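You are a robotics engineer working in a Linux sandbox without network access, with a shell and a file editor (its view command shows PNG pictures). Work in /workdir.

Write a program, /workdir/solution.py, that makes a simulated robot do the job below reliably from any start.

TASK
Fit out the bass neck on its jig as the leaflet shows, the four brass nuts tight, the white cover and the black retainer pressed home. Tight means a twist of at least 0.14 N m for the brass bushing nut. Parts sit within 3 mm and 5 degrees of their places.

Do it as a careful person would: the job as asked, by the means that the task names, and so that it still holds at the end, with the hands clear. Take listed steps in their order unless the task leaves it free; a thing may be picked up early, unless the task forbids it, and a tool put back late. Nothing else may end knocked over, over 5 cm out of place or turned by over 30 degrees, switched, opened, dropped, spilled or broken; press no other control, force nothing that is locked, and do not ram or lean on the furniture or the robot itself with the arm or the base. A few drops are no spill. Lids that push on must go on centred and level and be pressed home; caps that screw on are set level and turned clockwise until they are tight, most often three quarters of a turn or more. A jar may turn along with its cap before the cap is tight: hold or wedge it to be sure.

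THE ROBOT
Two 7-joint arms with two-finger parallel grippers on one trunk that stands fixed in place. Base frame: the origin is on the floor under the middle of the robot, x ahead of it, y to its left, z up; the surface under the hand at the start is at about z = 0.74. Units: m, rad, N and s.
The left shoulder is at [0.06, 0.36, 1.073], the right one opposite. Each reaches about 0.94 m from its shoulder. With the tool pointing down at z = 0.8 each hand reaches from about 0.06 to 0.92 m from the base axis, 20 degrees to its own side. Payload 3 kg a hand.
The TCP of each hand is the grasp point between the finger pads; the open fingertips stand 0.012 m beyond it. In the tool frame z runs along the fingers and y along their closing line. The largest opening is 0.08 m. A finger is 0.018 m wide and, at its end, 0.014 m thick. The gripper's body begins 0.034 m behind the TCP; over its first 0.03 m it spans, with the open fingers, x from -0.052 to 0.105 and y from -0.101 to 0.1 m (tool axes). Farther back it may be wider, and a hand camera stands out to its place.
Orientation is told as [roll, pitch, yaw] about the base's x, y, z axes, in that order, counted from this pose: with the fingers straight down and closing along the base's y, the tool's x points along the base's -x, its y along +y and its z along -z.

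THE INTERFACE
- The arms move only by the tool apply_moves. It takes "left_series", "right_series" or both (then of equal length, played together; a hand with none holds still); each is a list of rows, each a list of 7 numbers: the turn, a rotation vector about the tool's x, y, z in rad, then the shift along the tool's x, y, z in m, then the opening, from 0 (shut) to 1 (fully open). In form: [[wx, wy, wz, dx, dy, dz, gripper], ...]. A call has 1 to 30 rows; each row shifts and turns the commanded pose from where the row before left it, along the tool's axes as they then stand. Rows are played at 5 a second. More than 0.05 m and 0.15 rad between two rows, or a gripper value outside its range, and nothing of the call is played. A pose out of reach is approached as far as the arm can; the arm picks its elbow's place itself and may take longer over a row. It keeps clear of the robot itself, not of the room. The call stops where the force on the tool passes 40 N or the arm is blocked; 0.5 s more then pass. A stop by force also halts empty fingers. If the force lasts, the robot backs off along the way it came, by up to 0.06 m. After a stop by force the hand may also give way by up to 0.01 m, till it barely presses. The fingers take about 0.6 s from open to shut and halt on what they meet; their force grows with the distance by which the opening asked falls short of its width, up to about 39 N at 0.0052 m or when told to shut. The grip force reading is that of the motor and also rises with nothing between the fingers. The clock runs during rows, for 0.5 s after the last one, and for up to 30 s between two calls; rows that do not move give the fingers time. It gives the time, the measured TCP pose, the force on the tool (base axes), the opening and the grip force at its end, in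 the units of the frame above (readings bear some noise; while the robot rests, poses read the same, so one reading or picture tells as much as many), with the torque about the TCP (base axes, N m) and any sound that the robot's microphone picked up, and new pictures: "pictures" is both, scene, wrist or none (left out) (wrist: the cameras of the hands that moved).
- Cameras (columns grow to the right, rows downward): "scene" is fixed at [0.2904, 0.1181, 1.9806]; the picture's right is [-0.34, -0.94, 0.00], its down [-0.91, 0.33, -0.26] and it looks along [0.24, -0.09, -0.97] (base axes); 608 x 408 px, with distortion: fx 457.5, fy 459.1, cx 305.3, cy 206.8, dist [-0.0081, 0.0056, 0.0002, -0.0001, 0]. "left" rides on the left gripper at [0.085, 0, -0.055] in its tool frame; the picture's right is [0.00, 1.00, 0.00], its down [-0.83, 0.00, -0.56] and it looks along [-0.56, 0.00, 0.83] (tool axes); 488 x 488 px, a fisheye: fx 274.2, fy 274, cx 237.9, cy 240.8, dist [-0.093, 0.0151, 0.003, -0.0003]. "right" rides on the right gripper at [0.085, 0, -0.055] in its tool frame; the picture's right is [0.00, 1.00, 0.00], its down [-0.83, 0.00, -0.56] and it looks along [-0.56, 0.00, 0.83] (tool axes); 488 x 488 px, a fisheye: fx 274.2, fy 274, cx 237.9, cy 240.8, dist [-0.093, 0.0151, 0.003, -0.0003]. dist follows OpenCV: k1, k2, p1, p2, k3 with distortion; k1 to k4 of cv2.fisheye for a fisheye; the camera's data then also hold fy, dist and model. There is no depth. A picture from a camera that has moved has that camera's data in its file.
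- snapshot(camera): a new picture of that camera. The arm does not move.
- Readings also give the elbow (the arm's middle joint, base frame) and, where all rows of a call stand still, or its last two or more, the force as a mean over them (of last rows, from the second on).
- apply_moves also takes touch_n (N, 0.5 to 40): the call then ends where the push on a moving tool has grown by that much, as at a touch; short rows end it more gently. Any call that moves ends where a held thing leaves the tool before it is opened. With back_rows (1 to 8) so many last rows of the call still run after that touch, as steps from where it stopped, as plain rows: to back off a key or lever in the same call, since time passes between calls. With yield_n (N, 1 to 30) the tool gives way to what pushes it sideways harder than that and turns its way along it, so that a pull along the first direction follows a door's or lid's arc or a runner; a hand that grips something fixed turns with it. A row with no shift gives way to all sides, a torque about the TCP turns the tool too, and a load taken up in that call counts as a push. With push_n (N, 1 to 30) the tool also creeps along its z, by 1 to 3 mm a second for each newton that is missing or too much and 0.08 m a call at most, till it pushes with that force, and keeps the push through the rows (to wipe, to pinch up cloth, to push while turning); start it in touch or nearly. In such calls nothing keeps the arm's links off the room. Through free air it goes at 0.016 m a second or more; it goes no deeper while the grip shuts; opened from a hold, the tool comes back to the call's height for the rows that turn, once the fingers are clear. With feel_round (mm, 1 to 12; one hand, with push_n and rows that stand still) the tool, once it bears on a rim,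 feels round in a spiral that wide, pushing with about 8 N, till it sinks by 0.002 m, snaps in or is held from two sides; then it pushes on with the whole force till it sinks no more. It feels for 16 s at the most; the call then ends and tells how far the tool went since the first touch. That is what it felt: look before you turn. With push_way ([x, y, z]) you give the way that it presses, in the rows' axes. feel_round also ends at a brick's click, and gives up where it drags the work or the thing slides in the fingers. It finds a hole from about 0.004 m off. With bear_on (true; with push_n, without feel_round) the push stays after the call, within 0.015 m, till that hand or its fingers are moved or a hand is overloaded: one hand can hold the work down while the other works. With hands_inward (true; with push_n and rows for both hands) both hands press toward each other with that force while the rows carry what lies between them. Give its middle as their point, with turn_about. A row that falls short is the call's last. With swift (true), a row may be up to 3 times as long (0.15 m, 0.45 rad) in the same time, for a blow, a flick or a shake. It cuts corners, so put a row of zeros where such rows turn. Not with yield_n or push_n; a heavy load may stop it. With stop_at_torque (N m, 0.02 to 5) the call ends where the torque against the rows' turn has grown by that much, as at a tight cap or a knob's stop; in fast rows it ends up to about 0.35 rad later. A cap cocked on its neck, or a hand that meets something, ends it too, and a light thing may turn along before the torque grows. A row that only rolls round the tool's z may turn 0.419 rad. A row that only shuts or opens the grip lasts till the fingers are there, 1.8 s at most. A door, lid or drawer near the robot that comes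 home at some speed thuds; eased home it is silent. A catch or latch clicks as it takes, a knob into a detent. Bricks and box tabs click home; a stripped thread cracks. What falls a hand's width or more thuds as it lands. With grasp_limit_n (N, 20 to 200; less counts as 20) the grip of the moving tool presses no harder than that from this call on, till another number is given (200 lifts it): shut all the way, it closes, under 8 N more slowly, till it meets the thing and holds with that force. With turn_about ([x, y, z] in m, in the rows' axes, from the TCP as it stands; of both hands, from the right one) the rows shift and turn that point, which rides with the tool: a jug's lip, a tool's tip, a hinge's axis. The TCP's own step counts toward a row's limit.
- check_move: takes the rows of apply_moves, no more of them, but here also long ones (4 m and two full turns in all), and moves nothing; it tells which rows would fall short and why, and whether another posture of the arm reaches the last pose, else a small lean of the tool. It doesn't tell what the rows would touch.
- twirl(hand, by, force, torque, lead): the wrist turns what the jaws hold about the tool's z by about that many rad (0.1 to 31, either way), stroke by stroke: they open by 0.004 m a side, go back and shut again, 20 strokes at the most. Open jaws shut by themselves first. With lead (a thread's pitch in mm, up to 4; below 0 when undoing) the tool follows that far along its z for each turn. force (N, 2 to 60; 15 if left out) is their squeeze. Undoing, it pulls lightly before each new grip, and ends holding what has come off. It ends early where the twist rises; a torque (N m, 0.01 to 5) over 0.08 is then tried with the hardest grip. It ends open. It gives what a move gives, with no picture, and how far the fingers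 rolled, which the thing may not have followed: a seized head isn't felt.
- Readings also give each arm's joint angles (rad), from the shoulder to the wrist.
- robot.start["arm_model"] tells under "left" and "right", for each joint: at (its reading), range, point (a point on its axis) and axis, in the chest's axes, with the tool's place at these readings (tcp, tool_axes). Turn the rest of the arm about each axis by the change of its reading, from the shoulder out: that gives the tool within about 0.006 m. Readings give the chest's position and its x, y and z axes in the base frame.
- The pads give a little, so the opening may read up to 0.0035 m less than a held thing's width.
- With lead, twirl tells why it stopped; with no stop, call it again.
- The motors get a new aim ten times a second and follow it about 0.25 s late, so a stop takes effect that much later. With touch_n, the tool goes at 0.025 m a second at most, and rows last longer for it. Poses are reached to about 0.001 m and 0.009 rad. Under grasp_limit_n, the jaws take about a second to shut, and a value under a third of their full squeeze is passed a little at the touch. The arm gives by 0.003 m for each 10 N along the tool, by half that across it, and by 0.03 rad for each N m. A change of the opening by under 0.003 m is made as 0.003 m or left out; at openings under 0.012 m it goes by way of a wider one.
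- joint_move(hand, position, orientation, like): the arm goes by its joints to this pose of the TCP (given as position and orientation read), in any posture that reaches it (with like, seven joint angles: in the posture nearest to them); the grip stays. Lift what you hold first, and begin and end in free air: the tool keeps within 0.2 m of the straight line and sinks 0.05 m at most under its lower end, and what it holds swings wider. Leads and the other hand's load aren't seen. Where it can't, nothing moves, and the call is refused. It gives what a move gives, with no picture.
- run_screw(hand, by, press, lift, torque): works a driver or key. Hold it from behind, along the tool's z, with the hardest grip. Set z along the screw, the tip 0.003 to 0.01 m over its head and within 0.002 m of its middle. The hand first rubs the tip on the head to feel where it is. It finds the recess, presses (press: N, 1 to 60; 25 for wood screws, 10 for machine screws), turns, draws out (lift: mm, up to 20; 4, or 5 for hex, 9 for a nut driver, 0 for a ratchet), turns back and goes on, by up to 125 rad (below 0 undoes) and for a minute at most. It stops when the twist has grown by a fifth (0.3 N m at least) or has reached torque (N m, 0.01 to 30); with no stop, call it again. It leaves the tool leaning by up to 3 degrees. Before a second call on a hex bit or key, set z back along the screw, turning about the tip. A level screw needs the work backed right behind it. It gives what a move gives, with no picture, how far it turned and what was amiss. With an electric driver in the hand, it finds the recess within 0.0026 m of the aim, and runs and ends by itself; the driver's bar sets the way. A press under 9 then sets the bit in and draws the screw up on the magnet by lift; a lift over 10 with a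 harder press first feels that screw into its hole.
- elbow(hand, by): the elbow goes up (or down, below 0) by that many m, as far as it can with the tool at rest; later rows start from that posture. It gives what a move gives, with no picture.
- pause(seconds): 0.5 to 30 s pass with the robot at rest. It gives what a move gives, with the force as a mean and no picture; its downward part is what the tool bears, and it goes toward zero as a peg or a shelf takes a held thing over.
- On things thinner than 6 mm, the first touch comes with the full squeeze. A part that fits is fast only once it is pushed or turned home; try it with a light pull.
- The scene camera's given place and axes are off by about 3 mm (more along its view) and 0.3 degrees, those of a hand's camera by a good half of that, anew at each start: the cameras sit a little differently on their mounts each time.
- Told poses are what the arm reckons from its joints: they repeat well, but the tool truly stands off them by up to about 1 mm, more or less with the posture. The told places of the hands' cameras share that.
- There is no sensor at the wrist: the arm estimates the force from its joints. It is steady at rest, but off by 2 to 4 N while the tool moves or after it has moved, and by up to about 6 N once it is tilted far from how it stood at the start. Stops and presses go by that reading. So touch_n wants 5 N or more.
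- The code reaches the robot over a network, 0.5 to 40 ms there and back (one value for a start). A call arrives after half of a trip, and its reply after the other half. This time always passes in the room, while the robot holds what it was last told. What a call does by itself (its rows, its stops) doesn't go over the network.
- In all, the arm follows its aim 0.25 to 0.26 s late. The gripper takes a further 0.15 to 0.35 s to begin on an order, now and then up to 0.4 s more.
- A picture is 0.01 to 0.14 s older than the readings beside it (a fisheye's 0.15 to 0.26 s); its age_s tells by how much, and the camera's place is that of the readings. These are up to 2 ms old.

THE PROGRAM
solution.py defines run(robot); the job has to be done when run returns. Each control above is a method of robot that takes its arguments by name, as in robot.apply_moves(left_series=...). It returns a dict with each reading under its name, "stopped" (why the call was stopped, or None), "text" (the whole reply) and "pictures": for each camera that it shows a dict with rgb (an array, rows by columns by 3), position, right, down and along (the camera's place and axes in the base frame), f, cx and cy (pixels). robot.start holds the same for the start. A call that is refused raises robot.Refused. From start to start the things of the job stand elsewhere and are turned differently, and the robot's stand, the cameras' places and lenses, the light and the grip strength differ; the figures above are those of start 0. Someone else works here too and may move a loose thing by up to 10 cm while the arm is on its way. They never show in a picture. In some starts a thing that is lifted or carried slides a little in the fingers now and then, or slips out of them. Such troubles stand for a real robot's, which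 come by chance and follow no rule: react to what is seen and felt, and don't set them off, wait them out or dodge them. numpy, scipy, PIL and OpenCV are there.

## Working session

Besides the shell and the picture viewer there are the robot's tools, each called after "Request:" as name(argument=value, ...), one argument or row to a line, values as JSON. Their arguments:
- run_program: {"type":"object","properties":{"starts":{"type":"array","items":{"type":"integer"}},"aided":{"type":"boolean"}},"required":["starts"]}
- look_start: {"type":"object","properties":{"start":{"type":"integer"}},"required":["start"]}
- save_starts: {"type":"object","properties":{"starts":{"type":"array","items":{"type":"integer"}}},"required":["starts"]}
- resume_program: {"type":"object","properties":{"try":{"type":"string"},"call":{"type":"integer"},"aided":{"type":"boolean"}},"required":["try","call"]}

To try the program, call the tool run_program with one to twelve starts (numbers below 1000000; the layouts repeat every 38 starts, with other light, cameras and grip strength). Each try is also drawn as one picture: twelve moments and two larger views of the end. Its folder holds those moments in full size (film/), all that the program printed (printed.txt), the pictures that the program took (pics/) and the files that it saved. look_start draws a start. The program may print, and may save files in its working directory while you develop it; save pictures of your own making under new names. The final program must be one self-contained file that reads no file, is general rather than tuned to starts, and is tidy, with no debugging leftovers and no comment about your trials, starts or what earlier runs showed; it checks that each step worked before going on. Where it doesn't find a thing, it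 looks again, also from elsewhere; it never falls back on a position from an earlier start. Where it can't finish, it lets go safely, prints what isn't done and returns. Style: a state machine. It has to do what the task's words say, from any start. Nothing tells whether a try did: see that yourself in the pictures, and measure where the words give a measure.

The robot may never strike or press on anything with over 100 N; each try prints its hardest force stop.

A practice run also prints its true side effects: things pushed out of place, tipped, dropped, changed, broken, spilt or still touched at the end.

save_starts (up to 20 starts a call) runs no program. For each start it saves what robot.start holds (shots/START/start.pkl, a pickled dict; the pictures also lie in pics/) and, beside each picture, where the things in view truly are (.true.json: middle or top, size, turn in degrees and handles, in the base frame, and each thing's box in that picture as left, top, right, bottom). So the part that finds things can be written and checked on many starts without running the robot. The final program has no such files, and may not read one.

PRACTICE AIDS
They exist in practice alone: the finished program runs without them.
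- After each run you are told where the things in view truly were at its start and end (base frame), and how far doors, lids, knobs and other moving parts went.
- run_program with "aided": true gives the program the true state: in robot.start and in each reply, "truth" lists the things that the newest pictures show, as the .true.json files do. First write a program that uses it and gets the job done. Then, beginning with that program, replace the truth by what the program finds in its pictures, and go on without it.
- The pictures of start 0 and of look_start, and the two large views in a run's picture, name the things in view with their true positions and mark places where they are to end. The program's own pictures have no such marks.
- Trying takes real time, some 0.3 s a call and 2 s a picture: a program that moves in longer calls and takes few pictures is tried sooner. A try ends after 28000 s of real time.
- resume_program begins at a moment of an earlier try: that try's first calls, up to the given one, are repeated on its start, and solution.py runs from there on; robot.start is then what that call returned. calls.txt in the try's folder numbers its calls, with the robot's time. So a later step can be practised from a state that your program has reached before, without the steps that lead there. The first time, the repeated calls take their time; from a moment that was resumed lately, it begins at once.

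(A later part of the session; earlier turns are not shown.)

```bash
cd /workdir; for s in 35 73 111 149; do echo == $s; cut -c1-220 runs/033_start$s/log.txt 2>/dev/null | tail -22; done; grep -n "stopped\|force" runs/033_start35/trace.txt | grep -iv "touch" | head -5 | cut -c1-300
```

```text
== 35
101 t=287.5 apply_moves {'right_series': '26 rows sum [-0.2312, -0.5523, 3.0955, 0.0007, -0.0072, -0.0019] g=1.000'} -> stop=None position=[0.845, -0.4005, 0.8131] orientation=[0.004, -0.197, -1.051] force=[-0.9, 0.0, 0.
102 t=288.2 apply_moves {'right_series': '1 rows sum [0.0, 0.0, 0.0, 0.0, 0.0, 0.0] g=1.000'} -> stop=None position=[0.8451, -0.4007, 0.8132] orientation=[0.003, -0.197, -1.049] force=[-0.9, 0.0, 0.0] torque=[0.05, 0.03,
103 t=296.1 apply_moves {'right_series': '29 rows sum [0.1464, 0.4811, -3.6317, 0.0014, -0.0058, 0.0122] g=0.576'} -> stop=None position=[0.8501, -0.4108, 0.8018] orientation=[0.0, 0.281, 2.623] force=[-0.1, -1.4, -1.1] 
104 t=296.8 apply_moves {'right_series': '1 rows sum [0.0, 0.0, 0.0, 0.0, 0.0, 0.0] g=0.576'} -> stop=None position=[0.8501, -0.4107, 0.8017] orientation=[-0.002, 0.281, 2.622] force=[-0.1, -1.2, -1.0] torque=[0.13, 0.02
105 t=297.9 apply_moves {'right_series': '2 rows sum [0.0033, 0.0003, -0.0104, -0.0083, -0.0003, 0.0289] g=0.576'} -> stop=None position=[0.85, -0.4114, 0.7724] orientation=[-0.002, 0.281, 2.631] force=[-0.6, -1.1, 0.3] 
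106 t=299.2 apply_moves {'right_series': '4 rows sum [-0.0004, -0.0005, -0.0008, -0.0001, -0.0002, 0.0151] g=0.576', 'touch_n': 7} -> stop=None position=[0.8539, -0.4124, 0.7568] orientation=[-0.002, 0.281, 2.631] force=
107 t=300.4 apply_moves {'right_series': '1 rows sum [0.0, 0.0, 0.0, 0.0, 0.0, 0.0] g=0.000'} -> stop=None position=[0.854, -0.4126, 0.7571] orientation=[-0.002, 0.281, 2.631] force=[-0.8, -1.1, 0.6] torque=[0.02, 0.01, 
108 t=301.3 apply_moves {'right_series': '2 rows sum [0.0, 0.0, 0.0, 0.0041, -0.0, -0.0144] g=0.000'} -> stop=None position=[0.8539, -0.4124, 0.7726] orientation=[-0.002, 0.283, 2.631] force=[-1.0, -0.3, 0.8] torque=[-0.
109 t=306.7 apply_moves {'right_series': '24 rows sum [-0.0203, -0.5405, 2.0875, -0.0082, 0.3029, -0.0552] g=0.000'} -> stop=None position=[0.4858, -0.4129, 0.7974] orientation=[0.004, -0.262, 0.525] force=[0.5, -0.4, -0
110 t=307.4 apply_moves {'right_series': '1 rows sum [0.0, 0.0, 0.0, 0.0, 0.0, 0.0] g=0.000'} -> stop=None position=[0.4857, -0.4129, 0.7974] orientation=[0.004, -0.262, 0.517] force=[0.4, -0.7, -0.1] torque=[0.1, 0.31, 
111 t=309.2 apply_moves {'right_series': '3 rows sum [0.0041, 0.018, -0.015, 0.0094, 0.0003, 0.0333] g=0.000'} -> stop=None position=[0.4851, -0.4131, 0.7628] orientation=[-0.007, -0.246, 0.534] force=[-0.1, -0.2, -0.5] 
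112 t=310.4 apply_moves {'right_series': '2 rows sum [-0.0004, 0.0007, -0.0011, 0.002, 0.0002, 0.0085] g=0.000', 'touch_n': 6} -> stop=stopped in row 2 (right hand): the force on the tool passed its limit at 40 N (the re
113 t=311.5 apply_moves {'right_series': '1 rows sum [0.0, 0.0, 0.0, 0.0, 0.0, 0.0] g=0.576'} -> stop=None position=[0.485, -0.4137, 0.7542] orientation=[-0.005, -0.246, 0.538] force=[0.0, -0.1, -0.6] torque=[0.04, 0.0, 
114 t=312.8 apply_moves {'right_series': '4 rows sum [0.0, 0.0, 0.0, -0.0073, -0.0001, -0.0441] g=0.576'} -> stop=None position=[0.4819, -0.4151, 0.799] orientation=[-0.008, -0.246, 0.537] force=[-0.1, -1.4, -1.0] torque
115 t=313.6 apply_moves {'right_series': '1 rows sum [0.0, 0.0, 0.0, 0.0, 0.0, 0.0] g=0.576'} -> stop=None position=[0.4819, -0.415, 0.7993] orientation=[-0.008, -0.246, 0.537] force=[-0.1, -0.8, -0.9] torque=[0.15, 0.06
116 t=315.8 apply_moves {'right_series': '8 rows sum [-0.0315, 0.5964, 0.5294, -0.0335, -0.0047, -0.0121] g=1.000'} -> stop=None position=[0.5162, -0.4097, 0.8107] orientation=[-0.003, 0.347, -0.005] force=[-1.3, 0.9, -1
117 t=316.6 apply_moves {'right_series': '1 rows sum [0.0, 0.0, 0.0, 0.0, 0.0, 0.0] g=1.000'} -> stop=None position=[0.5162, -0.4099, 0.8104] orientation=[-0.004, 0.346, -0.002] force=[-1.1, 0.8, -1.2] torque=[-0.04, -0.
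118 t=321.1 apply_moves {'right_series': '20 rows sum [0.5796, -0.2504, -2.5484, 0.0056, 0.0223, -0.0012] g=1.000'} -> stop=None position=[0.486, -0.406, 0.8143] orientation=[0.004, 0.103, 2.62] force=[-0.5, -0.8, -0.8] 
119 t=321.8 apply_moves {'right_series': '1 rows sum [0.0, 0.0, 0.0, 0.0, 0.0, 0.0] g=1.000'} -> stop=None position=[0.486, -0.4061, 0.8144] orientation=[0.004, 0.103, 2.616] force=[-0.5, -1.0, -0.7] torque=[0.12, 0.1, 0
120 t=323.3 pause {'seconds': 0.5} -> stop=None position=[0.486, -0.4061, 0.8144] orientation=[0.004, 0.103, 2.616] force=[-0.5, -1.1, -0.8] torque=[0.13, 0.1, 0.05] width=0.0801 grasp_force=0.1 joint angles=[-0.346, 0.2
121 t=324.4 apply_moves {'right_series': '3 rows sum [0.0, 0.0, 0.0, 0.004, 0.0, -0.0398] g=1.000'} -> stop=None position=[0.4856, -0.4068, 0.8542] orientation=[0.002, 0.103, 2.616] force=[0.5, 0.5, 0.0] torque=[0.06, 0.
122 t=328.8 apply_moves {'right_series': '19 rows sum [-0.1311, -0.102, 2.6138, 0.1298, 0.0561, -0.1914] g=1.000'} -> stop=None position=[0.3803, -0.5511, 1.0513] orientation=[0.002, 0.002, -0.003] force=[0.6, -0.4, -0.3
== 73
109 t=323.3 apply_moves {'right_series': '5 rows sum [-0.0136, -0.0089, 0.1302, -0.0032, 0.0599, -0.0033] g=1.000'} -> stop=None position=[0.8405, -0.403, 0.8614] orientation=[-0.003, 0.103, -1.571] force=[-1.4, -2.4, 1.
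110 t=324.0 apply_moves {'right_series': '1 rows sum [0.0, 0.0, 0.0, 0.0, 0.0, 0.0] g=1.000'} -> stop=None position=[0.8404, -0.4033, 0.8612] orientation=[-0.003, 0.103, -1.573] force=[-1.5, -2.4, 1.9] torque=[0.05, -0.2
111 t=329.7 apply_moves {'right_series': '14 rows sum [-0.2381, -0.5555, -1.3327, -0.0016, -0.0104, 0.0613] g=0.576'} -> stop=None position=[0.8385, -0.42, 0.7988] orientation=[0.0, -0.454, -0.203] force=[-1.9, -3.0, -1.
112 t=330.4 apply_moves {'right_series': '1 rows sum [0.0, 0.0, 0.0, 0.0, 0.0, 0.0] g=0.576'} -> stop=None position=[0.8385, -0.42, 0.7987] orientation=[0.0, -0.454, -0.203] force=[-1.9, -3.0, -1.9] torque=[0.19, -0.22, 
113 t=331.5 apply_moves {'right_series': '2 rows sum [0.0026, -0.0001, 0.0067, 0.0145, 0.0009, 0.0259] g=0.576'} -> stop=None position=[0.8373, -0.4192, 0.77] orientation=[0.0, -0.454, -0.204] force=[-0.3, -2.2, -0.3] to
114 t=332.8 apply_moves {'right_series': '4 rows sum [0.0006, 0.0, 0.0016, 0.0008, 0.0001, 0.0162] g=0.576', 'touch_n': 7} -> stop=None position=[0.8429, -0.4208, 0.7548] orientation=[0.002, -0.452, -0.211] force=[-0.8, 
115 t=334.4 apply_moves {'right_series': '1 rows sum [0.0, 0.0, 0.0, 0.0, 0.0, 0.0] g=0.000'} -> stop=None position=[0.8433, -0.4205, 0.754] orientation=[0.0, -0.452, -0.211] force=[-1.4, -0.8, 0.8] torque=[-0.08, 0.02, 
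116 t=335.4 apply_moves {'right_series': '2 rows sum [0.0, 0.0, 0.0, -0.0066, 0.0, -0.0135] g=0.000'} -> stop=None position=[0.8432, -0.4208, 0.7692] orientation=[0.0, -0.452, -0.211] force=[-2.9, -0.8, -1.6] torque=[-0.
117 t=340.1 apply_moves {'right_series': '21 rows sum [-0.4124, 0.5388, -2.238, 0.0228, 0.2353, -0.0603] g=0.000'} -> stop=None position=[0.5818, -0.2724, 0.7969] orientation=[-0.002, 0.087, 2.091] force=[-0.3, -0.4, -0.
118 t=340.8 apply_moves {'right_series': '1 rows sum [0.0, 0.0, 0.0, 0.0, 0.0, 0.0] g=0.000'} -> stop=None position=[0.5816, -0.2724, 0.797] orientation=[-0.002, 0.087, 2.093] force=[-0.7, -0.4, -0.1] torque=[0.12, -0.1,
119 t=342.7 apply_moves {'right_series': '3 rows sum [0.0002, 0.0055, 0.005, -0.0022, -0.0002, 0.0338] g=0.000'} -> stop=None position=[0.5824, -0.2731, 0.7628] orientation=[-0.003, 0.094, 2.091] force=[-1.6, -2.4, -0.3]
120 t=343.9 apply_moves {'right_series': '2 rows sum [-0.0005, -0.0005, 0.0014, -0.0008, 0.0001, 0.008] g=0.000', 'touch_n': 6} -> stop=stopped in row 2 (right hand): the force on the tool changed by as much as was asked
121 t=345.4 apply_moves {'right_series': '1 rows sum [0.0, 0.0, 0.0, 0.0, 0.0, 0.0] g=0.576'} -> stop=None position=[0.5825, -0.2729, 0.7568] orientation=[-0.003, 0.094, 2.091] force=[-1.1, -2.0, -0.7] torque=[0.1, -0.1,
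122 t=346.7 apply_moves {'right_series': '4 rows sum [0.0, 0.0, 0.0, 0.0028, -0.0001, -0.0449] g=0.576'} -> stop=None position=[0.5814, -0.2717, 0.8018] orientation=[-0.003, 0.094, 2.091] force=[-1.4, -3.5, -1.0] torque=
123 t=347.4 apply_moves {'right_series': '1 rows sum [0.0, 0.0, 0.0, 0.0, 0.0, 0.0] g=0.576'} -> stop=None position=[0.5814, -0.2719, 0.8016] orientation=[-0.003, 0.094, 2.091] force=[-1.1, -3.0, -0.4] torque=[0.23, -0.0
124 t=348.4 apply_moves {'right_series': '2 rows sum [-0.0025, 0.2551, -0.0028, -0.0221, -0.0001, -0.0131] g=1.000'} -> stop=None position=[0.5698, -0.2506, 0.8113] orientation=[-0.002, 0.349, 2.085] force=[-1.2, -1.7, -
125 t=349.1 apply_moves {'right_series': '1 rows sum [0.0, 0.0, 0.0, 0.0, 0.0, 0.0] g=1.000'} -> stop=None position=[0.5699, -0.2505, 0.8113] orientation=[0.0, 0.347, 2.087] force=[-3.2, -3.2, -0.9] torque=[0.19, -0.35, 
126 t=352.7 apply_moves {'right_series': '15 rows sum [-0.1165, -0.549, 1.5446, 0.0244, -0.0059, -0.0004] g=1.000'} -> stop=None position=[0.5703, -0.2792, 0.8147] orientation=[0.002, -0.194, 0.518] force=[-3.1, 0.4, -0.
127 t=353.4 apply_moves {'right_series': '1 rows sum [0.0, 0.0, 0.0, 0.0, 0.0, 0.0] g=1.000'} -> stop=None position=[0.5703, -0.2788, 0.8148] orientation=[0.002, -0.193, 0.522] force=[-2.5, -1.2, 0.4] torque=[0.01, -0.1,
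128 t=354.9 pause {'seconds': 0.5} -> stop=None position=[0.5703, -0.2788, 0.8147] orientation=[0.002, -0.193, 0.522] force=[-2.5, -0.9, 0.2] torque=[-0.01, -0.08, 0.04] width=0.0798 grasp_force=0.0 joint angles=[-0.232,
129 t=356.0 apply_moves {'right_series': '3 rows sum [0.0, 0.0, 0.0, -0.0079, 0.0, -0.0392] g=1.000'} -> stop=None position=[0.5707, -0.2788, 0.8537] orientation=[0.0, -0.195, 0.522] force=[-1.8, -2.8, 0.2] torque=[0.19,
130 t=358.4 apply_moves {'right_series': '9 rows sum [0.0516, 0.1969, 0.5192, 0.2336, -0.2022, -0.2253] g=1.000'} -> stop=None position=[0.3796, -0.5491, 1.0503] orientation=[0.002, -0.002, 0.004] force=[-1.1, -0.6, -1.5
== 111
105 t=304.8 apply_moves {'right_series': '1 rows sum [0.0, 0.0, 0.0, 0.0, 0.0, 0.0] g=0.000'} -> stop=None position=[0.8365, -0.4562, 0.7998] orientation=[-0.01, -0.213, 0.262] force=[1.7, 1.4, -1.6] torque=[-0.05, 0.12,
106 t=308.0 apply_moves {'right_series': '13 rows sum [0.0768, 0.5555, -1.2923, -0.0114, 0.0188, -0.0118] g=1.000'} -> stop=None position=[0.8297, -0.433, 0.8103] orientation=[0.0, 0.349, 1.569] force=[2.9, 0.9, -1.5] to
107 t=308.7 apply_moves {'right_series': '1 rows sum [0.0, 0.0, 0.0, 0.0, 0.0, 0.0] g=1.000'} -> stop=None position=[0.8297, -0.4329, 0.8099] orientation=[0.0, 0.347, 1.566] force=[2.6, 1.2, -1.5] torque=[-0.09, 0.36, -0
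108 t=315.4 apply_moves {'right_series': '30 rows sum [-0.6977, -0.2517, 3.0546, -0.0119, 0.1006, -0.0046] g=1.000'} -> stop=None position=[0.8295, -0.4652, 0.8126] orientation=[-0.003, 0.104, -1.576] force=[2.1, -0.5, -
109 t=316.1 apply_moves {'right_series': '1 rows sum [0.0, 0.0, 0.0, 0.0, 0.0, 0.0] g=1.000'} -> stop=None position=[0.8296, -0.4648, 0.813] orientation=[0.0, 0.105, -1.574] force=[1.7, -0.3, -0.9] torque=[0.08, 0.28, -0
110 t=319.4 apply_moves {'right_series': '8 rows sum [0.104, -0.0021, -1.0447, 0.035, -0.0106, -0.0746] g=1.000'} -> stop=None position=[0.807, -0.4447, 0.8911] orientation=[0.0, 0.101, -0.52] force=[1.5, 1.8, -0.9] torq
111 t=320.1 apply_moves {'right_series': '1 rows sum [0.0, 0.0, 0.0, 0.0, 0.0, 0.0] g=1.000'} -> stop=None position=[0.8069, -0.4444, 0.8913] orientation=[0.002, 0.101, -0.524] force=[2.2, 2.3, -0.8] torque=[-0.34, 0.28,
112 t=324.6 apply_moves {'right_series': '20 rows sum [0.5815, 0.2472, -2.5439, -0.0068, -0.0127, -0.0034] g=1.000'} -> stop=None position=[0.8256, -0.4499, 0.894] orientation=[-0.009, 0.347, 2.096] force=[2.3, 1.6, -1.6
113 t=325.4 apply_moves {'right_series': '1 rows sum [0.0, 0.0, 0.0, 0.0, 0.0, 0.0] g=1.000'} -> stop=None position=[0.8254, -0.45, 0.8937] orientation=[-0.009, 0.346, 2.091] force=[2.4, 1.2, -1.6] torque=[0.0, 0.26, -0.
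114 t=328.3 apply_moves {'right_series': '12 rows sum [-0.0799, -0.5475, 1.0337, 0.0547, 0.0294, 0.0202] g=1.000'} -> stop=None position=[0.7979, -0.511, 0.8773] orientation=[0.0, -0.204, 1.04] force=[1.2, 2.4, -0.4] tor
115 t=329.0 apply_moves {'right_series': '1 rows sum [0.0, 0.0, 0.0, 0.0, 0.0, 0.0] g=1.000'} -> stop=None position=[0.7977, -0.5115, 0.877] orientation=[0.0, -0.203, 1.042] force=[1.3, 2.7, -1.1] torque=[-0.25, 0.11, -0
116 t=335.4 apply_moves {'right_series': '12 rows sum [0.0776, 0.5517, -1.0338, -0.112, -0.0346, 0.0621] g=1.000'} -> stop=None position=[0.8393, -0.3977, 0.8105] orientation=[-0.002, 0.344, 2.092] force=[1.3, 0.3, 1.1] 
117 t=336.1 apply_moves {'right_series': '1 rows sum [0.0, 0.0, 0.0, 0.0, 0.0, 0.0] g=1.000'} -> stop=None position=[0.8392, -0.3978, 0.8105] orientation=[-0.002, 0.344, 2.091] force=[1.4, 0.3, 1.1] torque=[-0.1, 0.28, -
118 t=339.6 apply_moves {'right_series': '15 rows sum [-0.1147, -0.5464, 1.5457, 0.0235, -0.0056, -0.0008] g=1.000'} -> stop=None position=[0.8394, -0.4253, 0.8139] orientation=[0.0, -0.201, 0.52] force=[3.3, 2.7, -1.3] 
119 t=340.3 apply_moves {'right_series': '1 rows sum [0.0, 0.0, 0.0, 0.0, 0.0, 0.0] g=1.000'} -> stop=None position=[0.8398, -0.425, 0.8138] orientation=[0.0, -0.201, 0.522] force=[3.0, 2.9, -1.3] torque=[-0.26, 0.28, 0.
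120 t=344.8 apply_moves {'right_series': '15 rows sum [0.1163, 0.5494, -1.5475, -0.0446, 0.0194, 0.0002] g=1.000'} -> stop=None position=[0.8344, -0.3698, 0.8098] orientation=[-0.003, 0.351, 2.096] force=[2.9, 0.3, -0.2]
121 t=345.5 apply_moves {'right_series': '1 rows sum [0.0, 0.0, 0.0, 0.0, 0.0, 0.0] g=1.000'} -> stop=None position=[0.8343, -0.3703, 0.8098] orientation=[-0.004, 0.349, 2.091] force=[2.2, 1.2, -0.7] torque=[-0.1, 0.25, 
122 t=351.4 apply_moves {'right_series': '26 rows sum [-0.2336, -0.5508, 3.0945, 0.0007, -0.0074, -0.0015] g=1.000'} -> stop=None position=[0.8398, -0.3805, 0.8124] orientation=[0.002, -0.203, -1.049] force=[1.1, 1.1, 0.
123 t=352.1 apply_moves {'right_series': '1 rows sum [0.0, 0.0, 0.0, 0.0, 0.0, 0.0] g=1.000'} -> stop=None position=[0.8399, -0.3805, 0.8129] orientation=[0.002, -0.204, -1.049] force=[1.8, 1.3, 0.0] torque=[-0.06, 0.19,
124 t=358.2 pause {'seconds': 0.5} -> stop=None position=[0.8399, -0.3805, 0.8129] orientation=[0.002, -0.204, -1.049] force=[1.9, 1.3, 0.0] torque=[-0.08, 0.21, -0.05] width=0.0795 grasp_force=0.0 joint angles=[0.208, 1
125 t=359.5 apply_moves {'right_series': '3 rows sum [0.0, 0.0, 0.0, -0.008, 0.0, -0.0392] g=1.000'} -> stop=None position=[0.8397, -0.3811, 0.8527] orientation=[0.002, -0.204, -1.049] force=[2.0, 0.7, -1.0] torque=[-0.0
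126 t=362.5 apply_moves {'right_series': '12 rows sum [-0.1047, 0.2026, -1.041, 0.2607, -0.373, -0.2214] g=1.000'} -> stop=None position=[0.3798, -0.5498, 1.0511] orientation=[0.002, -0.005, 0.002] force=[3.2, 1.5, -0.8]
== 149
107 t=317.0 apply_moves {'right_series': '1 rows sum [0.0, 0.0, 0.0, 0.0, 0.0, 0.0] g=1.000'} -> stop=None position=[0.8025, -0.533, 0.8777] orientation=[0.004, -0.199, 1.046] force=[-0.7, 0.0, -0.6] torque=[-0.26, -0.02
108 t=321.3 apply_moves {'right_series': '10 rows sum [-0.0515, 0.2991, -1.0396, -0.0973, -0.0286, 0.0702] g=1.000'} -> stop=None position=[0.838, -0.4277, 0.814] orientation=[0.003, 0.101, 2.093] force=[1.1, 0.1, -0.5] 
109 t=322.0 apply_moves {'right_series': '1 rows sum [0.0, 0.0, 0.0, 0.0, 0.0, 0.0] g=1.000'} -> stop=None position=[0.8379, -0.4278, 0.8143] orientation=[0.004, 0.101, 2.091] force=[0.8, 0.6, -0.2] torque=[-0.14, 0.05, 
110 t=328.6 apply_moves {'right_series': '30 rows sum [-0.3658, -0.0009, 3.647, -0.0315, 0.0432, -0.003] g=1.000'} -> stop=None position=[0.7769, -0.4344, 0.8141] orientation=[-0.004, 0.1, -1.574] force=[-0.6, -0.8, 0.1]
111 t=329.5 apply_moves {'right_series': '2 rows sum [0.0, 0.0, 0.0, -0.0062, 0.0597, -0.0006] g=1.000'} -> stop=None position=[0.8363, -0.4412, 0.8143] orientation=[-0.007, 0.099, -1.572] force=[0.6, -0.9, 0.1] torque=[
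112 t=330.2 apply_moves {'right_series': '1 rows sum [0.0, 0.0, 0.0, 0.0, 0.0, 0.0] g=1.000'} -> stop=None position=[0.8362, -0.4413, 0.8138] orientation=[-0.003, 0.099, -1.572] force=[0.3, -0.7, -0.1] torque=[-0.07, 0.1
113 t=339.3 apply_moves {'right_series': '17 rows sum [0.1144, -0.1052, -2.3539, -0.0012, 0.0067, 0.0018] g=0.000'} -> stop=None position=[0.8414, -0.4348, 0.8128] orientation=[-0.005, 0.0, 0.787] force=[1.7, -0.9, 0.4] 
114 t=340.0 apply_moves {'right_series': '1 rows sum [0.0, 0.0, 0.0, 0.0, 0.0, 0.0] g=0.000'} -> stop=None position=[0.8417, -0.4345, 0.8131] orientation=[-0.005, 0.0, 0.784] force=[1.6, -0.7, 0.1] torque=[-0.16, 0.16, 0
115 t=341.1 apply_moves {'right_series': '2 rows sum [-0.0032, -0.0002, 0.0013, -0.0006, -0.0002, 0.0331] g=0.000'} -> stop=None position=[0.8421, -0.4351, 0.7795] orientation=[0.002, -0.005, 0.782] force=[1.2, -0.4, -0.
116 t=342.2 apply_moves {'right_series': '3 rows sum [0.0007, 0.002, -0.0013, -0.0002, 0.0003, 0.014] g=0.000', 'touch_n': 5} -> stop=None position=[0.8427, -0.434, 0.7662] orientation=[0.002, -0.005, 0.784] force=[1.1, 
117 t=343.0 apply_moves {'right_series': '1 rows sum [0.0007, 0.002, -0.0005, 0.0002, 0.0001, 0.0003] g=0.000', 'touch_n': 5} -> stop=None position=[0.8422, -0.4335, 0.7662] orientation=[-0.005, 0.002, 0.784] force=[2.1,
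118 t=343.7 apply_moves {'right_series': '1 rows sum [-0.0021, -0.0008, -0.0005, 0.0002, -0.0002, 0.0003] g=0.000', 'touch_n': 5} -> stop=None position=[0.8427, -0.4341, 0.766] orientation=[-0.005, 0.0, 0.784] force=[2.3
119 t=345.4 apply_moves {'right_series': '6 rows sum [0.0, 0.0, 0.0, 0.0138, -0.0081, 0.0] g=0.000', 'push_n': 6, 'push_way': [8.124425579456596e-05, 0.005317184571569991, 0.9999858603738367]} -> stop=None position=[0.83
120 t=346.5 apply_moves {'right_series': '3 rows sum [0.0, 0.0, 0.0, 0.0001, -0.0002, -0.042] g=0.000'} -> stop=None position=[0.8379, -0.4498, 0.8033] orientation=[-0.004, 0.002, 0.784] force=[1.1, -0.1, -1.3] torque=[-
121 t=347.2 apply_moves {'right_series': '1 rows sum [0.0, 0.0, 0.0, 0.0, 0.0, 0.0] g=0.000'} -> stop=None position=[0.8381, -0.45, 0.8038] orientation=[-0.004, 0.002, 0.784] force=[1.3, 0.2, -0.9] torque=[-0.09, 0.12, -
122 t=349.9 apply_moves {'right_series': '10 rows sum [0.0631, 0.0957, -1.3087, -0.0049, 0.0056, -0.0104] g=1.000'} -> stop=None position=[0.833, -0.4429, 0.8144] orientation=[0.002, 0.098, 2.098] force=[1.0, -0.2, -1.2]
123 t=350.6 apply_moves {'right_series': '1 rows sum [0.0, 0.0, 0.0, 0.0, 0.0, 0.0] g=1.000'} -> stop=None position=[0.8332, -0.4433, 0.8145] orientation=[0.002, 0.098, 2.095] force=[1.3, -0.5, -1.5] torque=[-0.03, 0.14,
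124 t=356.4 apply_moves {'right_series': '26 rows sum [-0.3638, 0.0023, 3.6483, 0.0029, -0.0063, 0.0004] g=1.000'} -> stop=None position=[0.832, -0.4556, 0.8143] orientation=[-0.003, 0.105, -1.58] force=[0.2, -0.9, -1.3]
125 t=357.1 apply_moves {'right_series': '1 rows sum [0.0, 0.0, 0.0, 0.0, 0.0, 0.0] g=1.000'} -> stop=None position=[0.832, -0.4557, 0.8143] orientation=[-0.003, 0.105, -1.576] force=[0.6, -0.9, -1.3] torque=[-0.09, 0.13
126 t=358.6 pause {'seconds': 0.5} -> stop=None position=[0.8319, -0.4557, 0.8143] orientation=[-0.003, 0.105, -1.576] force=[0.6, -0.8, -1.2] torque=[-0.09, 0.13, -0.02] width=0.0796 grasp_force=0.1 joint angles=[-0.056
127 t=359.7 apply_moves {'right_series': '3 rows sum [0.0, 0.0, 0.0, 0.004, -0.0001, -0.0398] g=1.000'} -> stop=None position=[0.8325, -0.4563, 0.8536] orientation=[-0.005, 0.105, -1.576] force=[-0.3, -0.4, -1.4] torque=
128 t=362.9 apply_moves {'right_series': '12 rows sum [0.0765, -0.1055, -1.5714, 0.2155, -0.363, -0.1894] g=1.000'} -> stop=None position=[0.3789, -0.5498, 1.0503] orientation=[-0.004, -0.009, 0.002] force=[1.6, -0.8, -1
```

```bash
cd /workdir; for s in 35 73 111 149; do echo == $s; grep -v "^ *$" runs/033_start$s/trace.txt | grep -i "cover\|drag\|trouble\|move" | cut -c1-200 | head -24; done; sed -n 111,113p runs/033_start35/log.txt | cut -c1-700; grep -n -A16 "def ease_to" src/d_hand.py
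```

```text
== 35
[50 t=139] cover at [924.09, -228.99, 739.95] [-0.0, -0.0, 176.73]  TRUE [0.924, -0.23, 0.745] 177.0 0
[50 t=139] DRAG cover right 11.4 lean 50 by [  8. -14.   0.]
[53 t=157]  sure cover [-0.47, 0.08, -0.02] [0.0, -0.0, 0.4] s=0.88 n=124
[63 t=174]  examine cover [933.12, -244.9, 739.93] [-0.0, -0.0, 177.13] -> ['[927.12, -236.35, 740.57] [-2.31, 46.59, -168.19]']
[63 t=174] cover at [927.12, -236.35, 740.57] [-2.31, 46.59, -168.19]  TRUE [0.928, -0.239, 0.745] -174.0 31
[63 t=174] DRAG cover right 9.8 lean 45 by [ -0. -80.   0.]
[66 t=204]  sure cover [0.11, 0.23, -0.0] [-0.0, -0.0, -0.03] s=0.72 n=126
[77 t=224]  examine cover [925.82, -319.02, 740.57] [-2.3, 46.59, -168.21] -> ['[929.54, -315.37, 740.72] [-1.94, 46.83, -169.06]']
[77 t=224] cover at [929.54, -315.37, 740.72] [-1.94, 46.83, -169.06]  TRUE [0.93, -0.319, 0.745] -175.0 31
[77 t=224] DRAG cover right 5.6 lean 45 by [ -81. -138.    0.]
[80 t=238]  sure cover [-0.38, 0.17, -0.02] [0.0, 0.0, 0.17] s=0.73 n=126
[92 t=259]  examine cover [847.56, -455.21, 740.7] [-2.01, 46.78, -168.89] -> []
[102 t=288]  examine cover [853.82, -412.83, 740.55] [-28.17, -15.88, 57.33] -> ['[853.74, -412.77, 740.42] [-28.03, -16.27, 58.73]']
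[102 t=288] cover at [853.74, -412.77, 740.42] [-28.03, -16.27, 58.73]  TRUE [0.852, -0.412, 0.745] 61.0 31
[102 t=288] MOVE cover [852.0, -411.0, 745.0] spot right>right cost 1.5 lean 16,15 w40 p0.6
[104 t=297]  sure cover [0.17, 0.11, -0.01] [-0.0, -0.0, 0.58] s=0.78 n=137
[119 t=322]  examine cover [491.74, -409.05, 739.96] [0.14, 0.04, -60.21] -> ['[491.14, -409.05, 739.73] [-0.0, 0.0, -59.06]']
[119 t=322] cover at [491.14, -409.05, 739.73] [-0.0, 0.0, -59.06]  TRUE [0.491, -0.41, 0.745] -59.0 0
Not done: machine heads, neck, washers, nuts, bone nut, retainer, cover
== 73
[45 t=124] cover at [925.07, -230.03, 739.97] [-0.0, -0.0, 177.13]  TRUE [0.924, -0.229, 0.745] 177.0 0
[45 t=124] DRAG cover right 11.7 lean 50 by [  8. -14.   0.]
[49 t=142]  sure cover [-1.28, -2.41, -0.01] [0.0, -0.0, 0.17] s=0.94 n=124
[59 t=159]  examine cover [933.89, -248.94, 739.96] [-0.0, -0.0, 177.3] -> ['[926.97, -239.19, 740.6] [-3.5, 45.79, -165.32]']
[59 t=159] cover at [926.97, -239.19, 740.6] [-3.5, 45.79, -165.32]  TRUE [0.928, -0.24, 0.745] -172.0 31
[59 t=159] DRAG cover right 9.8 lean 45 by [  0. -80.   0.]
[62 t=187]  sure cover [-0.13, 0.2, -0.01] [-0.0, -0.0, -0.39] s=0.72 n=126
[73 t=207]  examine cover [925.85, -321.69, 740.59] [-3.35, 45.89, -165.68] -> ['[925.17, -317.8, 740.65] [-1.86, 46.88, -169.25]']
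[73 t=207] cover at [925.17, -317.8, 740.65] [-1.86, 46.88, -169.25]  TRUE [0.926, -0.319, 0.745] -175.0 31
[73 t=207] DRAG cover right 6.6 lean 45 by [-12. -46.   0.]
[76 t=244]  sure cover [-0.49, 0.6, -0.01] [-0.0, -0.0, 0.14] s=0.70 n=126
[85 t=261]  examine cover [912.08, -366.3, 740.64] [-1.91, 46.84, -169.12] -> ['[911.18, -356.45, 740.68] [-10.14, -40.78, 147.23]']
[85 t=261] cover at [911.18, -356.45, 740.68] [-10.14, -40.78, 147.23]  TRUE [0.911, -0.358, 0.745] 152.0 31
[85 t=261] DRAG cover right 4.1 lean 30 by [ -80. -139.    0.]
[87 t=275]  sure cover [0.09, -0.11, -0.0] [-0.0, -0.0, 0.19] s=0.73 n=138
[99 t=296]  examine cover [830.37, -496.76, 740.67] [-10.08, -40.83, 147.41] -> []
[110 t=324]  examine cover [853.03, -423.69, 740.67] [-25.93, -21.15, 76.35] -> ['[852.88, -423.68, 740.65] [-25.89, -21.22, 76.63]']
[110 t=324] cover at [852.88, -423.68, 740.65] [-25.89, -21.22, 76.63]  TRUE [0.85, -0.422, 0.745] 78.0 31
[110 t=324] MOVE cover [850.0, -423.0, 745.0] spot right>right cost 1.2 lean 26,5 w40 p0.3
[112 t=330]  sure cover [-1.42, 1.19, -0.07] [0.0, 0.0, -0.55] s=0.74 n=126
[127 t=353]  examine cover [582.47, -272.72, 740.75] [0.1, -0.07, -149.77] -> ['[582.37, -272.22, 739.88] [-0.0, 0.0, -149.66]']
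Not done: machine heads, neck, washers, nuts, bone nut, retainer, cover
== 111
[45 t=120] cover at [923.96, -229.13, 739.97] [-0.0, -0.0, 177.15]  TRUE [0.924, -0.23, 0.745] 177.0 0
[45 t=120] DRAG cover right 10.6 lean 50 by [  6. -23.   0.]
[49 t=142]  sure cover [-0.43, -0.39, -0.03] [0.0, -0.0, 0.1] s=0.84 n=124
[60 t=161]  examine cover [930.23, -255.33, 739.94] [-0.0, -0.0, 177.25] -> ['[928.76, -245.52, 740.66] [-2.82, 46.25, -166.97]']
[60 t=161] cover at [928.76, -245.52, 740.66] [-2.82, 46.25, -166.97]  TRUE [0.93, -0.248, 0.745] -173.0 31
[60 t=161] DRAG cover right 9.3 lean 45 by [ -0. -80.   0.]
[63 t=190]  sure cover [-0.27, 0.26, -0.01] [-0.0, -0.0, 0.65] s=0.67 n=126
[73 t=208]  examine cover [929.39, -327.96, 740.65] [-3.07, 46.08, -166.36] -> ['[917.13, -321.59, 740.67] [-5.45, -44.43, 160.4]']
[73 t=208] cover at [917.13, -321.59, 740.67] [-5.45, -44.43, 160.4]  TRUE [0.917, -0.324, 0.745] 166.0 31
[73 t=208] DRAG cover right 7.0 lean 35 by [-12. -46.   0.]
[76 t=243]  sure cover [0.23, 0.05, -0.01] [-0.0, 0.0, -0.42] s=0.75 n=138
[85 t=258]  examine cover [904.16, -370.63, 740.67] [-5.6, -44.32, 160.01] -> ['[902.05, -368.2, 740.61] [-19.04, -31.8, 114.81]']
[85 t=258] cover at [902.05, -368.2, 740.61] [-19.04, -31.8, 114.81]  TRUE [0.9, -0.369, 0.745] 118.0 31
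[85 t=258] DRAG cover right 3.0 lean 25 by [-40. -69.   0.]
[87 t=271]  sure cover [-0.1, 0.3, -0.02] [-0.0, -0.0, 0.21] s=0.81 n=138
[97 t=289]  examine cover [860.15, -440.31, 740.59] [-19.0, -31.86, 115.01] -> ['[857.61, -417.06, 740.13] [-27.69, -19.24, 68.86]']
[97 t=289] cover at [857.61, -417.06, 740.13] [-27.69, -19.24, 68.86]  TRUE [0.855, -0.416, 0.745] 71.0 31
[97 t=289] DRAG cover right 2.4 lean 13 by [-24. -42.   0.]
[99 t=297]  sure cover [-0.08, -0.19, -0.57] [-0.47, 0.26, -0.16] s=0.77 n=106
[109 t=316]  examine cover [832.23, -457.65, 739.57] [-27.95, -18.7, 68.86] -> []
[119 t=340]  examine cover [853.69, -419.48, 740.85] [-26.78, -19.33, 69.79] -> ['[852.87, -417.75, 741.53] [-15.99, -24.14, 71.65]']
Not done: machine heads, neck, washers, nuts, bone nut, retainer, cover
== 149
[45 t=127] cover at [924.89, -228.13, 739.99] [-0.0, -0.0, 177.0]  TRUE [0.924, -0.229, 0.745] 177.0 0
[45 t=127] DRAG cover right 11.1 lean 50 by [  6. -23.   0.]
[49 t=148]  sure cover [-0.19, -1.46, -0.02] [0.0, -0.0, 0.39] s=0.92 n=124
[61 t=167]  examine cover [931.3, -256.08, 739.98] [-0.0, -0.0, 177.39] -> ['[930.33, -244.01, 740.68] [-4.74, 44.93, -162.22]']
[61 t=167] cover at [930.33, -244.01, 740.68] [-4.74, 44.93, -162.22]  TRUE [0.931, -0.247, 0.745] -168.0 31
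[61 t=167] DRAG cover right 9.3 lean 45 by [  0. -80.   0.]
[64 t=196]  sure cover [0.04, 0.23, -0.01] [0.0, 0.0, 0.02] s=0.71 n=126
[75 t=216]  examine cover [930.27, -326.98, 740.66] [-4.75, 44.93, -162.2] -> ['[917.64, -318.73, 740.6] [-7.9, -42.59, 153.76]']
[75 t=216] cover at [917.64, -318.73, 740.6] [-7.9, -42.59, 153.76]  TRUE [0.916, -0.321, 0.745] 159.0 31
[75 t=216] DRAG cover right 7.3 lean 40 by [  0. -24.   0.]
[78 t=249]  sure cover [-0.09, 0.15, -0.01] [-0.0, 0.0, -0.13] s=0.73 n=138
[88 t=266]  examine cover [918.15, -345.58, 740.59] [-7.95, -42.55, 153.64] -> ['[917.32, -342.2, 740.62] [-8.2, -42.36, 152.92]']
[88 t=266] cover at [917.32, -342.2, 740.62] [-8.2, -42.36, 152.92]  TRUE [0.916, -0.345, 0.745] 158.0 31
[88 t=266] DRAG cover right 4.6 lean 35 by [ -80. -139.    0.]
[90 t=280]  sure cover [0.09, 0.32, -0.0] [-0.0, 0.0, -0.01] s=0.76 n=138
[101 t=301]  examine cover [836.11, -483.19, 740.62] [-8.2, -42.36, 152.92] -> []
[112 t=330]  examine cover [844.67, -435.3, 740.61] [-26.97, -18.9, 68.23] -> ['[844.58, -435.16, 740.58] [-26.97, -18.9, 68.24]']
[112 t=330] cover at [844.58, -435.16, 740.58] [-26.97, -18.9, 68.24]  TRUE [0.842, -0.434, 0.745] 70.0 31
[112 t=330] DRAG cover right 1.6 lean 0 by [ -4. -15.   0.]
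[114 t=340]  sure cover [0.08, 0.06, -0.02] [-0.0, 0.0, -0.06] s=0.90 n=140
[125 t=357]  examine cover [840.05, -450.1, 740.56] [-26.98, -18.89, 68.18] -> ['[836.95, -444.11, 739.89] [-0.0, -0.0, 66.96]']
Not done: machine heads, neck, washers, nuts, bone nut, retainer, cover
111 t=309.2 apply_moves {'right_series': '3 rows sum [0.0041, 0.018, -0.015, 0.0094, 0.0003, 0.0333] g=0.000'} -> stop=None position=[0.4851, -0.4131, 0.7628] orientation=[-0.007, -0.246, 0.534] force=[-0.1, -0.2, -0.5] torque=[0.03, 0.07, 0.0] width=0.039 grasp_force=31.9 joint angles=[-0.616, 0.463, 0.494, 2.663, 0.426, -0.14, -1.148] :: 
112 t=310.4 apply_moves {'right_series': '2 rows sum [-0.0004, 0.0007, -0.0011, 0.002, 0.0002, 0.0085] g=0.000', 'touch_n': 6} -> stop=stopped in row 2 (right hand): the force on the tool passed its limit at 40 N (the readings are from after the stop); the commanded pose is now the measured one position=[0.485, -0.4138, 0.7542] orientation=[-0.005, -0.246, 0.538] force=[-0.2, -0.1, -0.5] torque=[0.03, -0.01, 0.16] width=0.039 grasp_force=32.1 joint angles=[-0.614, 0.494, 0.485, 2.651, 0.415, -0.155, -1.155] :: stops so far: 1, the hardest at 40 N | stopped in row 2 (right hand): the force on the tool passed its limit at 40 N (the readings are from after the stop); the commanded pose is now t
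113 t=311.5 apply_moves {'right_series': '1 rows sum [0.0, 0.0, 0.0, 0.0, 0.0, 0.0] g=0.576'} -> stop=None position=[0.485, -0.4137, 0.7542] orientation=[-0.005, -0.246, 0.538] force=[0.0, -0.1, -0.6] torque=[0.04, 0.0, 0.14] width=0.0462 grasp_force=0.3 joint angles=[-0.614, 0.496, 0.485, 2.651, 0.415, -0.157, -1.155] :: stops so far: 1, the hardest at 40 N
169:    def ease_to(self, target, force=7, speed=0.025):
170-        """Moves gently till the tool is at the target or bears on something; tells how far short it is held up."""
171-        way = unit((target - self.pose)[:3, 3])
172-        for _ in range(3):
173-            before = self.pose
174-            free = self.go(target, speed, touch_n=force)
175-            short, gone = (target - self.pose)[:3, 3] @ way, gap(self.pose, before)[0]
176-            if short < 0.6 * MM or not free and min(short, gone) < 2.5 * MM:
177-                break
178-        return 0.0 if free else short
179-
180-    def push_down(self, force, rows, **options):
181-        """Plays the rows while pressing straight down with that force."""
182-        self.rig.play({self: rows}, push_n=force, push_way=(-self.pose[2, :3]).tolist(), **options)
183-        self.aim = self.pose
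184-
185-    def roll(self, angle, step, ahead=0.0, **options):
```

```bash
cd /workdir; cp -r src /tmp/src_033; cat src/j_job.py; awk 'length>125 {print FILENAME": "FNR}' src/*.py; dev/build.sh; python3 dev/names.py | grep -v "unused local"
```

```text
# ---------------------------------------------------------------- the job

State = enum.IntEnum("State", "SURVEY CLEAR MACHINE_HEADS NECK WASHERS NUTS BONE_NUT RETAINER COVER "
                              "INSPECT RECOVER DONE STUCK")
KIND_OF = {State.MACHINE_HEADS: HEADS, State.NECK: NECKS, State.WASHERS: WASHERS, State.NUTS: NUTS,
           State.BONE_NUT: BONES, State.RETAINER: RETAINERS, State.COVER: COVERS}
MOST_ROUNDS, MOST_TROUBLES, MOST_SEARCHES = 40, 10, 3


class Job:
    """The leaflet's steps as a state machine. A round in a state does one thing and names the next state."""

    def __init__(self, robot):
        self.robot, self.fitter = robot, Fitter(Rig(robot))
        self.state = self.interrupted = State.SURVEY
        self.rounds, self.troubles = collections.Counter(), collections.Counter()
        self.sought, self.clearing_moves = set(), 0

    @property
    def bench(self):
        return self.fitter.bench

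    @property
    def planner(self):
        return Planner(self.fitter.rig.hands, self.bench, self.fitter.failed)

    def step(self):
        state = self.state
        handlers = {State.SURVEY: self.survey, State.CLEAR: self.clear,
                    State.INSPECT: self.inspect, State.RECOVER: self.recover}
        if state is not State.RECOVER:
            self.interrupted = state
        self.rounds[self.interrupted] += 1
        try:
            self.state = handlers.get(state, self.fit_next)()
        except (Trouble, self.robot.Refused) as trouble:
            print(f"{state.name}: {trouble}")
            self.troubles[self.interrupted] += 1
            self.state = State.RECOVER
        if (self.rounds[self.interrupted] > MOST_ROUNDS or self.troubles[self.interrupted] > MOST_TROUBLES
                or self.fitter.vain_searches > MOST_SEARCHES):
            self.state = State.STUCK

    def survey(self):
        self.fitter.survey(self.troubles[State.SURVEY] % 3)
        return State.CLEAR

    def clear(self):
        """Looks once for each part that is missing, and moves away what the machine heads and the neck would hem in."""
        for lack in self.bench.missing().items():
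            if lack not in self.sought:
                self.sought.add(lack)
                self.fitter.search_for(lack[0])
                return State.CLEAR
        move = self.clearing_moves < 10 and self.planner.clearing_move()
        if not move:
            return State.MACHINE_HEADS
        self.clearing_moves += 1
        self.make(move)
        return State.CLEAR

    def fit_next(self):
        """Fastens a seated part of this state's kind, or brings the next one on, or goes on to the next state."""
        kind, fitter = KIND_OF[self.state], self.fitter
        slack_seats = [seat for seat in self.bench.seats if seat.kind is kind and seat.part and not seat.fastened]
        parts = [self.bench.neck] if kind is NECKS else self.bench.lying(kind)
        if self.bench.is_done(kind):
            if kind in (HEADS, WASHERS, NUTS):
                fitter.review([kind], -45 if kind is NUTS else 0)
            return State(self.state + 1)
        if kind in FASTENED and slack_seats:
            (fitter.tighten if kind is NUTS else fitter.press_home)(slack_seats[0])
        elif not parts:
            fitter.search_for(kind)
        else:
            seat = self.bench.open_seats(kind)[0]
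            parts = [part for part in parts if gap(part.place, self.bench.place_of(seat))[0] < 30 * MM] or parts
            fitter.doubt = parts[0].middle
            self.make(self.planner.next_move(parts, seat))
        return self.state

    def make(self, move):
        fitter = self.fitter
        if not move:
            raise Trouble("no grip serves for the part as it lies")
        if isinstance(move, Drag):
            fitter.drag(move)
        elif move.part.kind is NECKS:
            fitter.seat_neck(move.seat, move.pick)
        else:
            fitter.pick_up(move.part, move.pick)
            if move.put.hand is not move.pick.hand:
                fitter.pass_on(move.put.hand, move.put.grip)
            if move.seat:
                fitter.seat_load(move.seat, move.put.place)
            else:
                fitter.set_down(move.put.place)

    def inspect(self):
        self.fitter.review((NUTS, BONES, RETAINERS, COVERS), -45)
        return State.DONE

    def recover(self):
        """Frees the hands, looks anew at the place of the trouble, and goes back to the first step that is not done."""
        fitter = self.fitter
        self.free_hands()
        if self.interrupted is State.SURVEY:
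            return State.SURVEY
        if self.interrupted is State.NECK:
            fitter.search_for_neck()
        elif fitter.doubt is not None:
            fitter.search_near(fitter.doubt)
            self.bench.note_failure(fitter.doubt)
        if self.interrupted > State.NECK:
            fitter.review([], -45)
        return min([self.interrupted] + self.undone())

    def undone(self):
        return [state for state, kind in KIND_OF.items() if not (self.bench and self.bench.is_done(kind))]

    def free_hands(self):
        """Sets down what is held, or strikes off what has slipped out, and lifts the hands off the work."""
        fitter = self.fitter
        if fitter.load and not fitter.load.is_there():
            fitter.load.hand.set_opening(0)
            fitter.load.squeezed = fitter.load.hand.width
        if fitter.load and fitter.load.hand.width > 0.3 * MM:
            fitter.rid_of_load()
        elif fitter.load:
            load, fitter.load = fitter.load, None
            if load.part is not self.bench.neck:
                load.part.place = load.hand.pose @ load.held
                fitter.doubt = load.part.middle
                self.bench.strike_off(load.part)
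        for hand in fitter.rig.hands:
            if hand.aim[2, 3] < 0.9:
                hand.go(shifted(hand.aim, UP * 40 * MM), 0.08)

    def finish(self):
        """Takes the hands clear and tells what is not done."""
        fitter = self.fitter
        try:
            self.free_hands()
            for hand in fitter.rig.hands if self.bench else ():
                fitter.park(hand)
        except (Trouble, self.robot.Refused) as trouble:
            print(f"Clearing the hands: {trouble}")
        if self.state is State.DONE:
            print("The neck is fitted out.")
        else:
            steps = [state.name.lower().replace("_", " ") for state in self.undone()]
            print("Not done:", ", ".join(steps) or "the last inspection")


def run(robot):
    job = Job(robot)
    while job.state not in (State.DONE, State.STUCK):
        job.step()
    job.finish()
src/h_bench.py: 299
2622 solution.py
unused globals ['run']
foreign attrs ['CORNER', 'Counter', 'IntEnum', 'Refused', 'SIZE', 'T', '_replace', 'all', 'any', 'append', 'apply_moves', 'argmax', 'argmin', 'as_matrix', 'as_rotvec', 'astype', 'cholesky', 'contextmanager', 'copy', 'cost', 'default_rng', 'depths', 'feel', 'filled', 'firmness', 'fitting', 'force', 'get', 'give', 'inv', 'items', 'join', 'joint_move', 'least_squares', 'lower', 'masked_array', 'max', 'mean', 'median', 'min', 'namedtuple', 'norm', 'normal', 'outer', 'pegs', 'penalty', 'pick', 'put', 'ravel', 'release', 'remove', 'replace', 'reshape', 'round', 'score', 'seat', 'shift', 'size', 'solve', 'sort', 'spot', 'start', 'sum', 'support', 'suppress', 'take', 'tolist', 'transpose', 'uniform', 'values', 'x', 'yaws']
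unused defs ['run']
long lines 0
```

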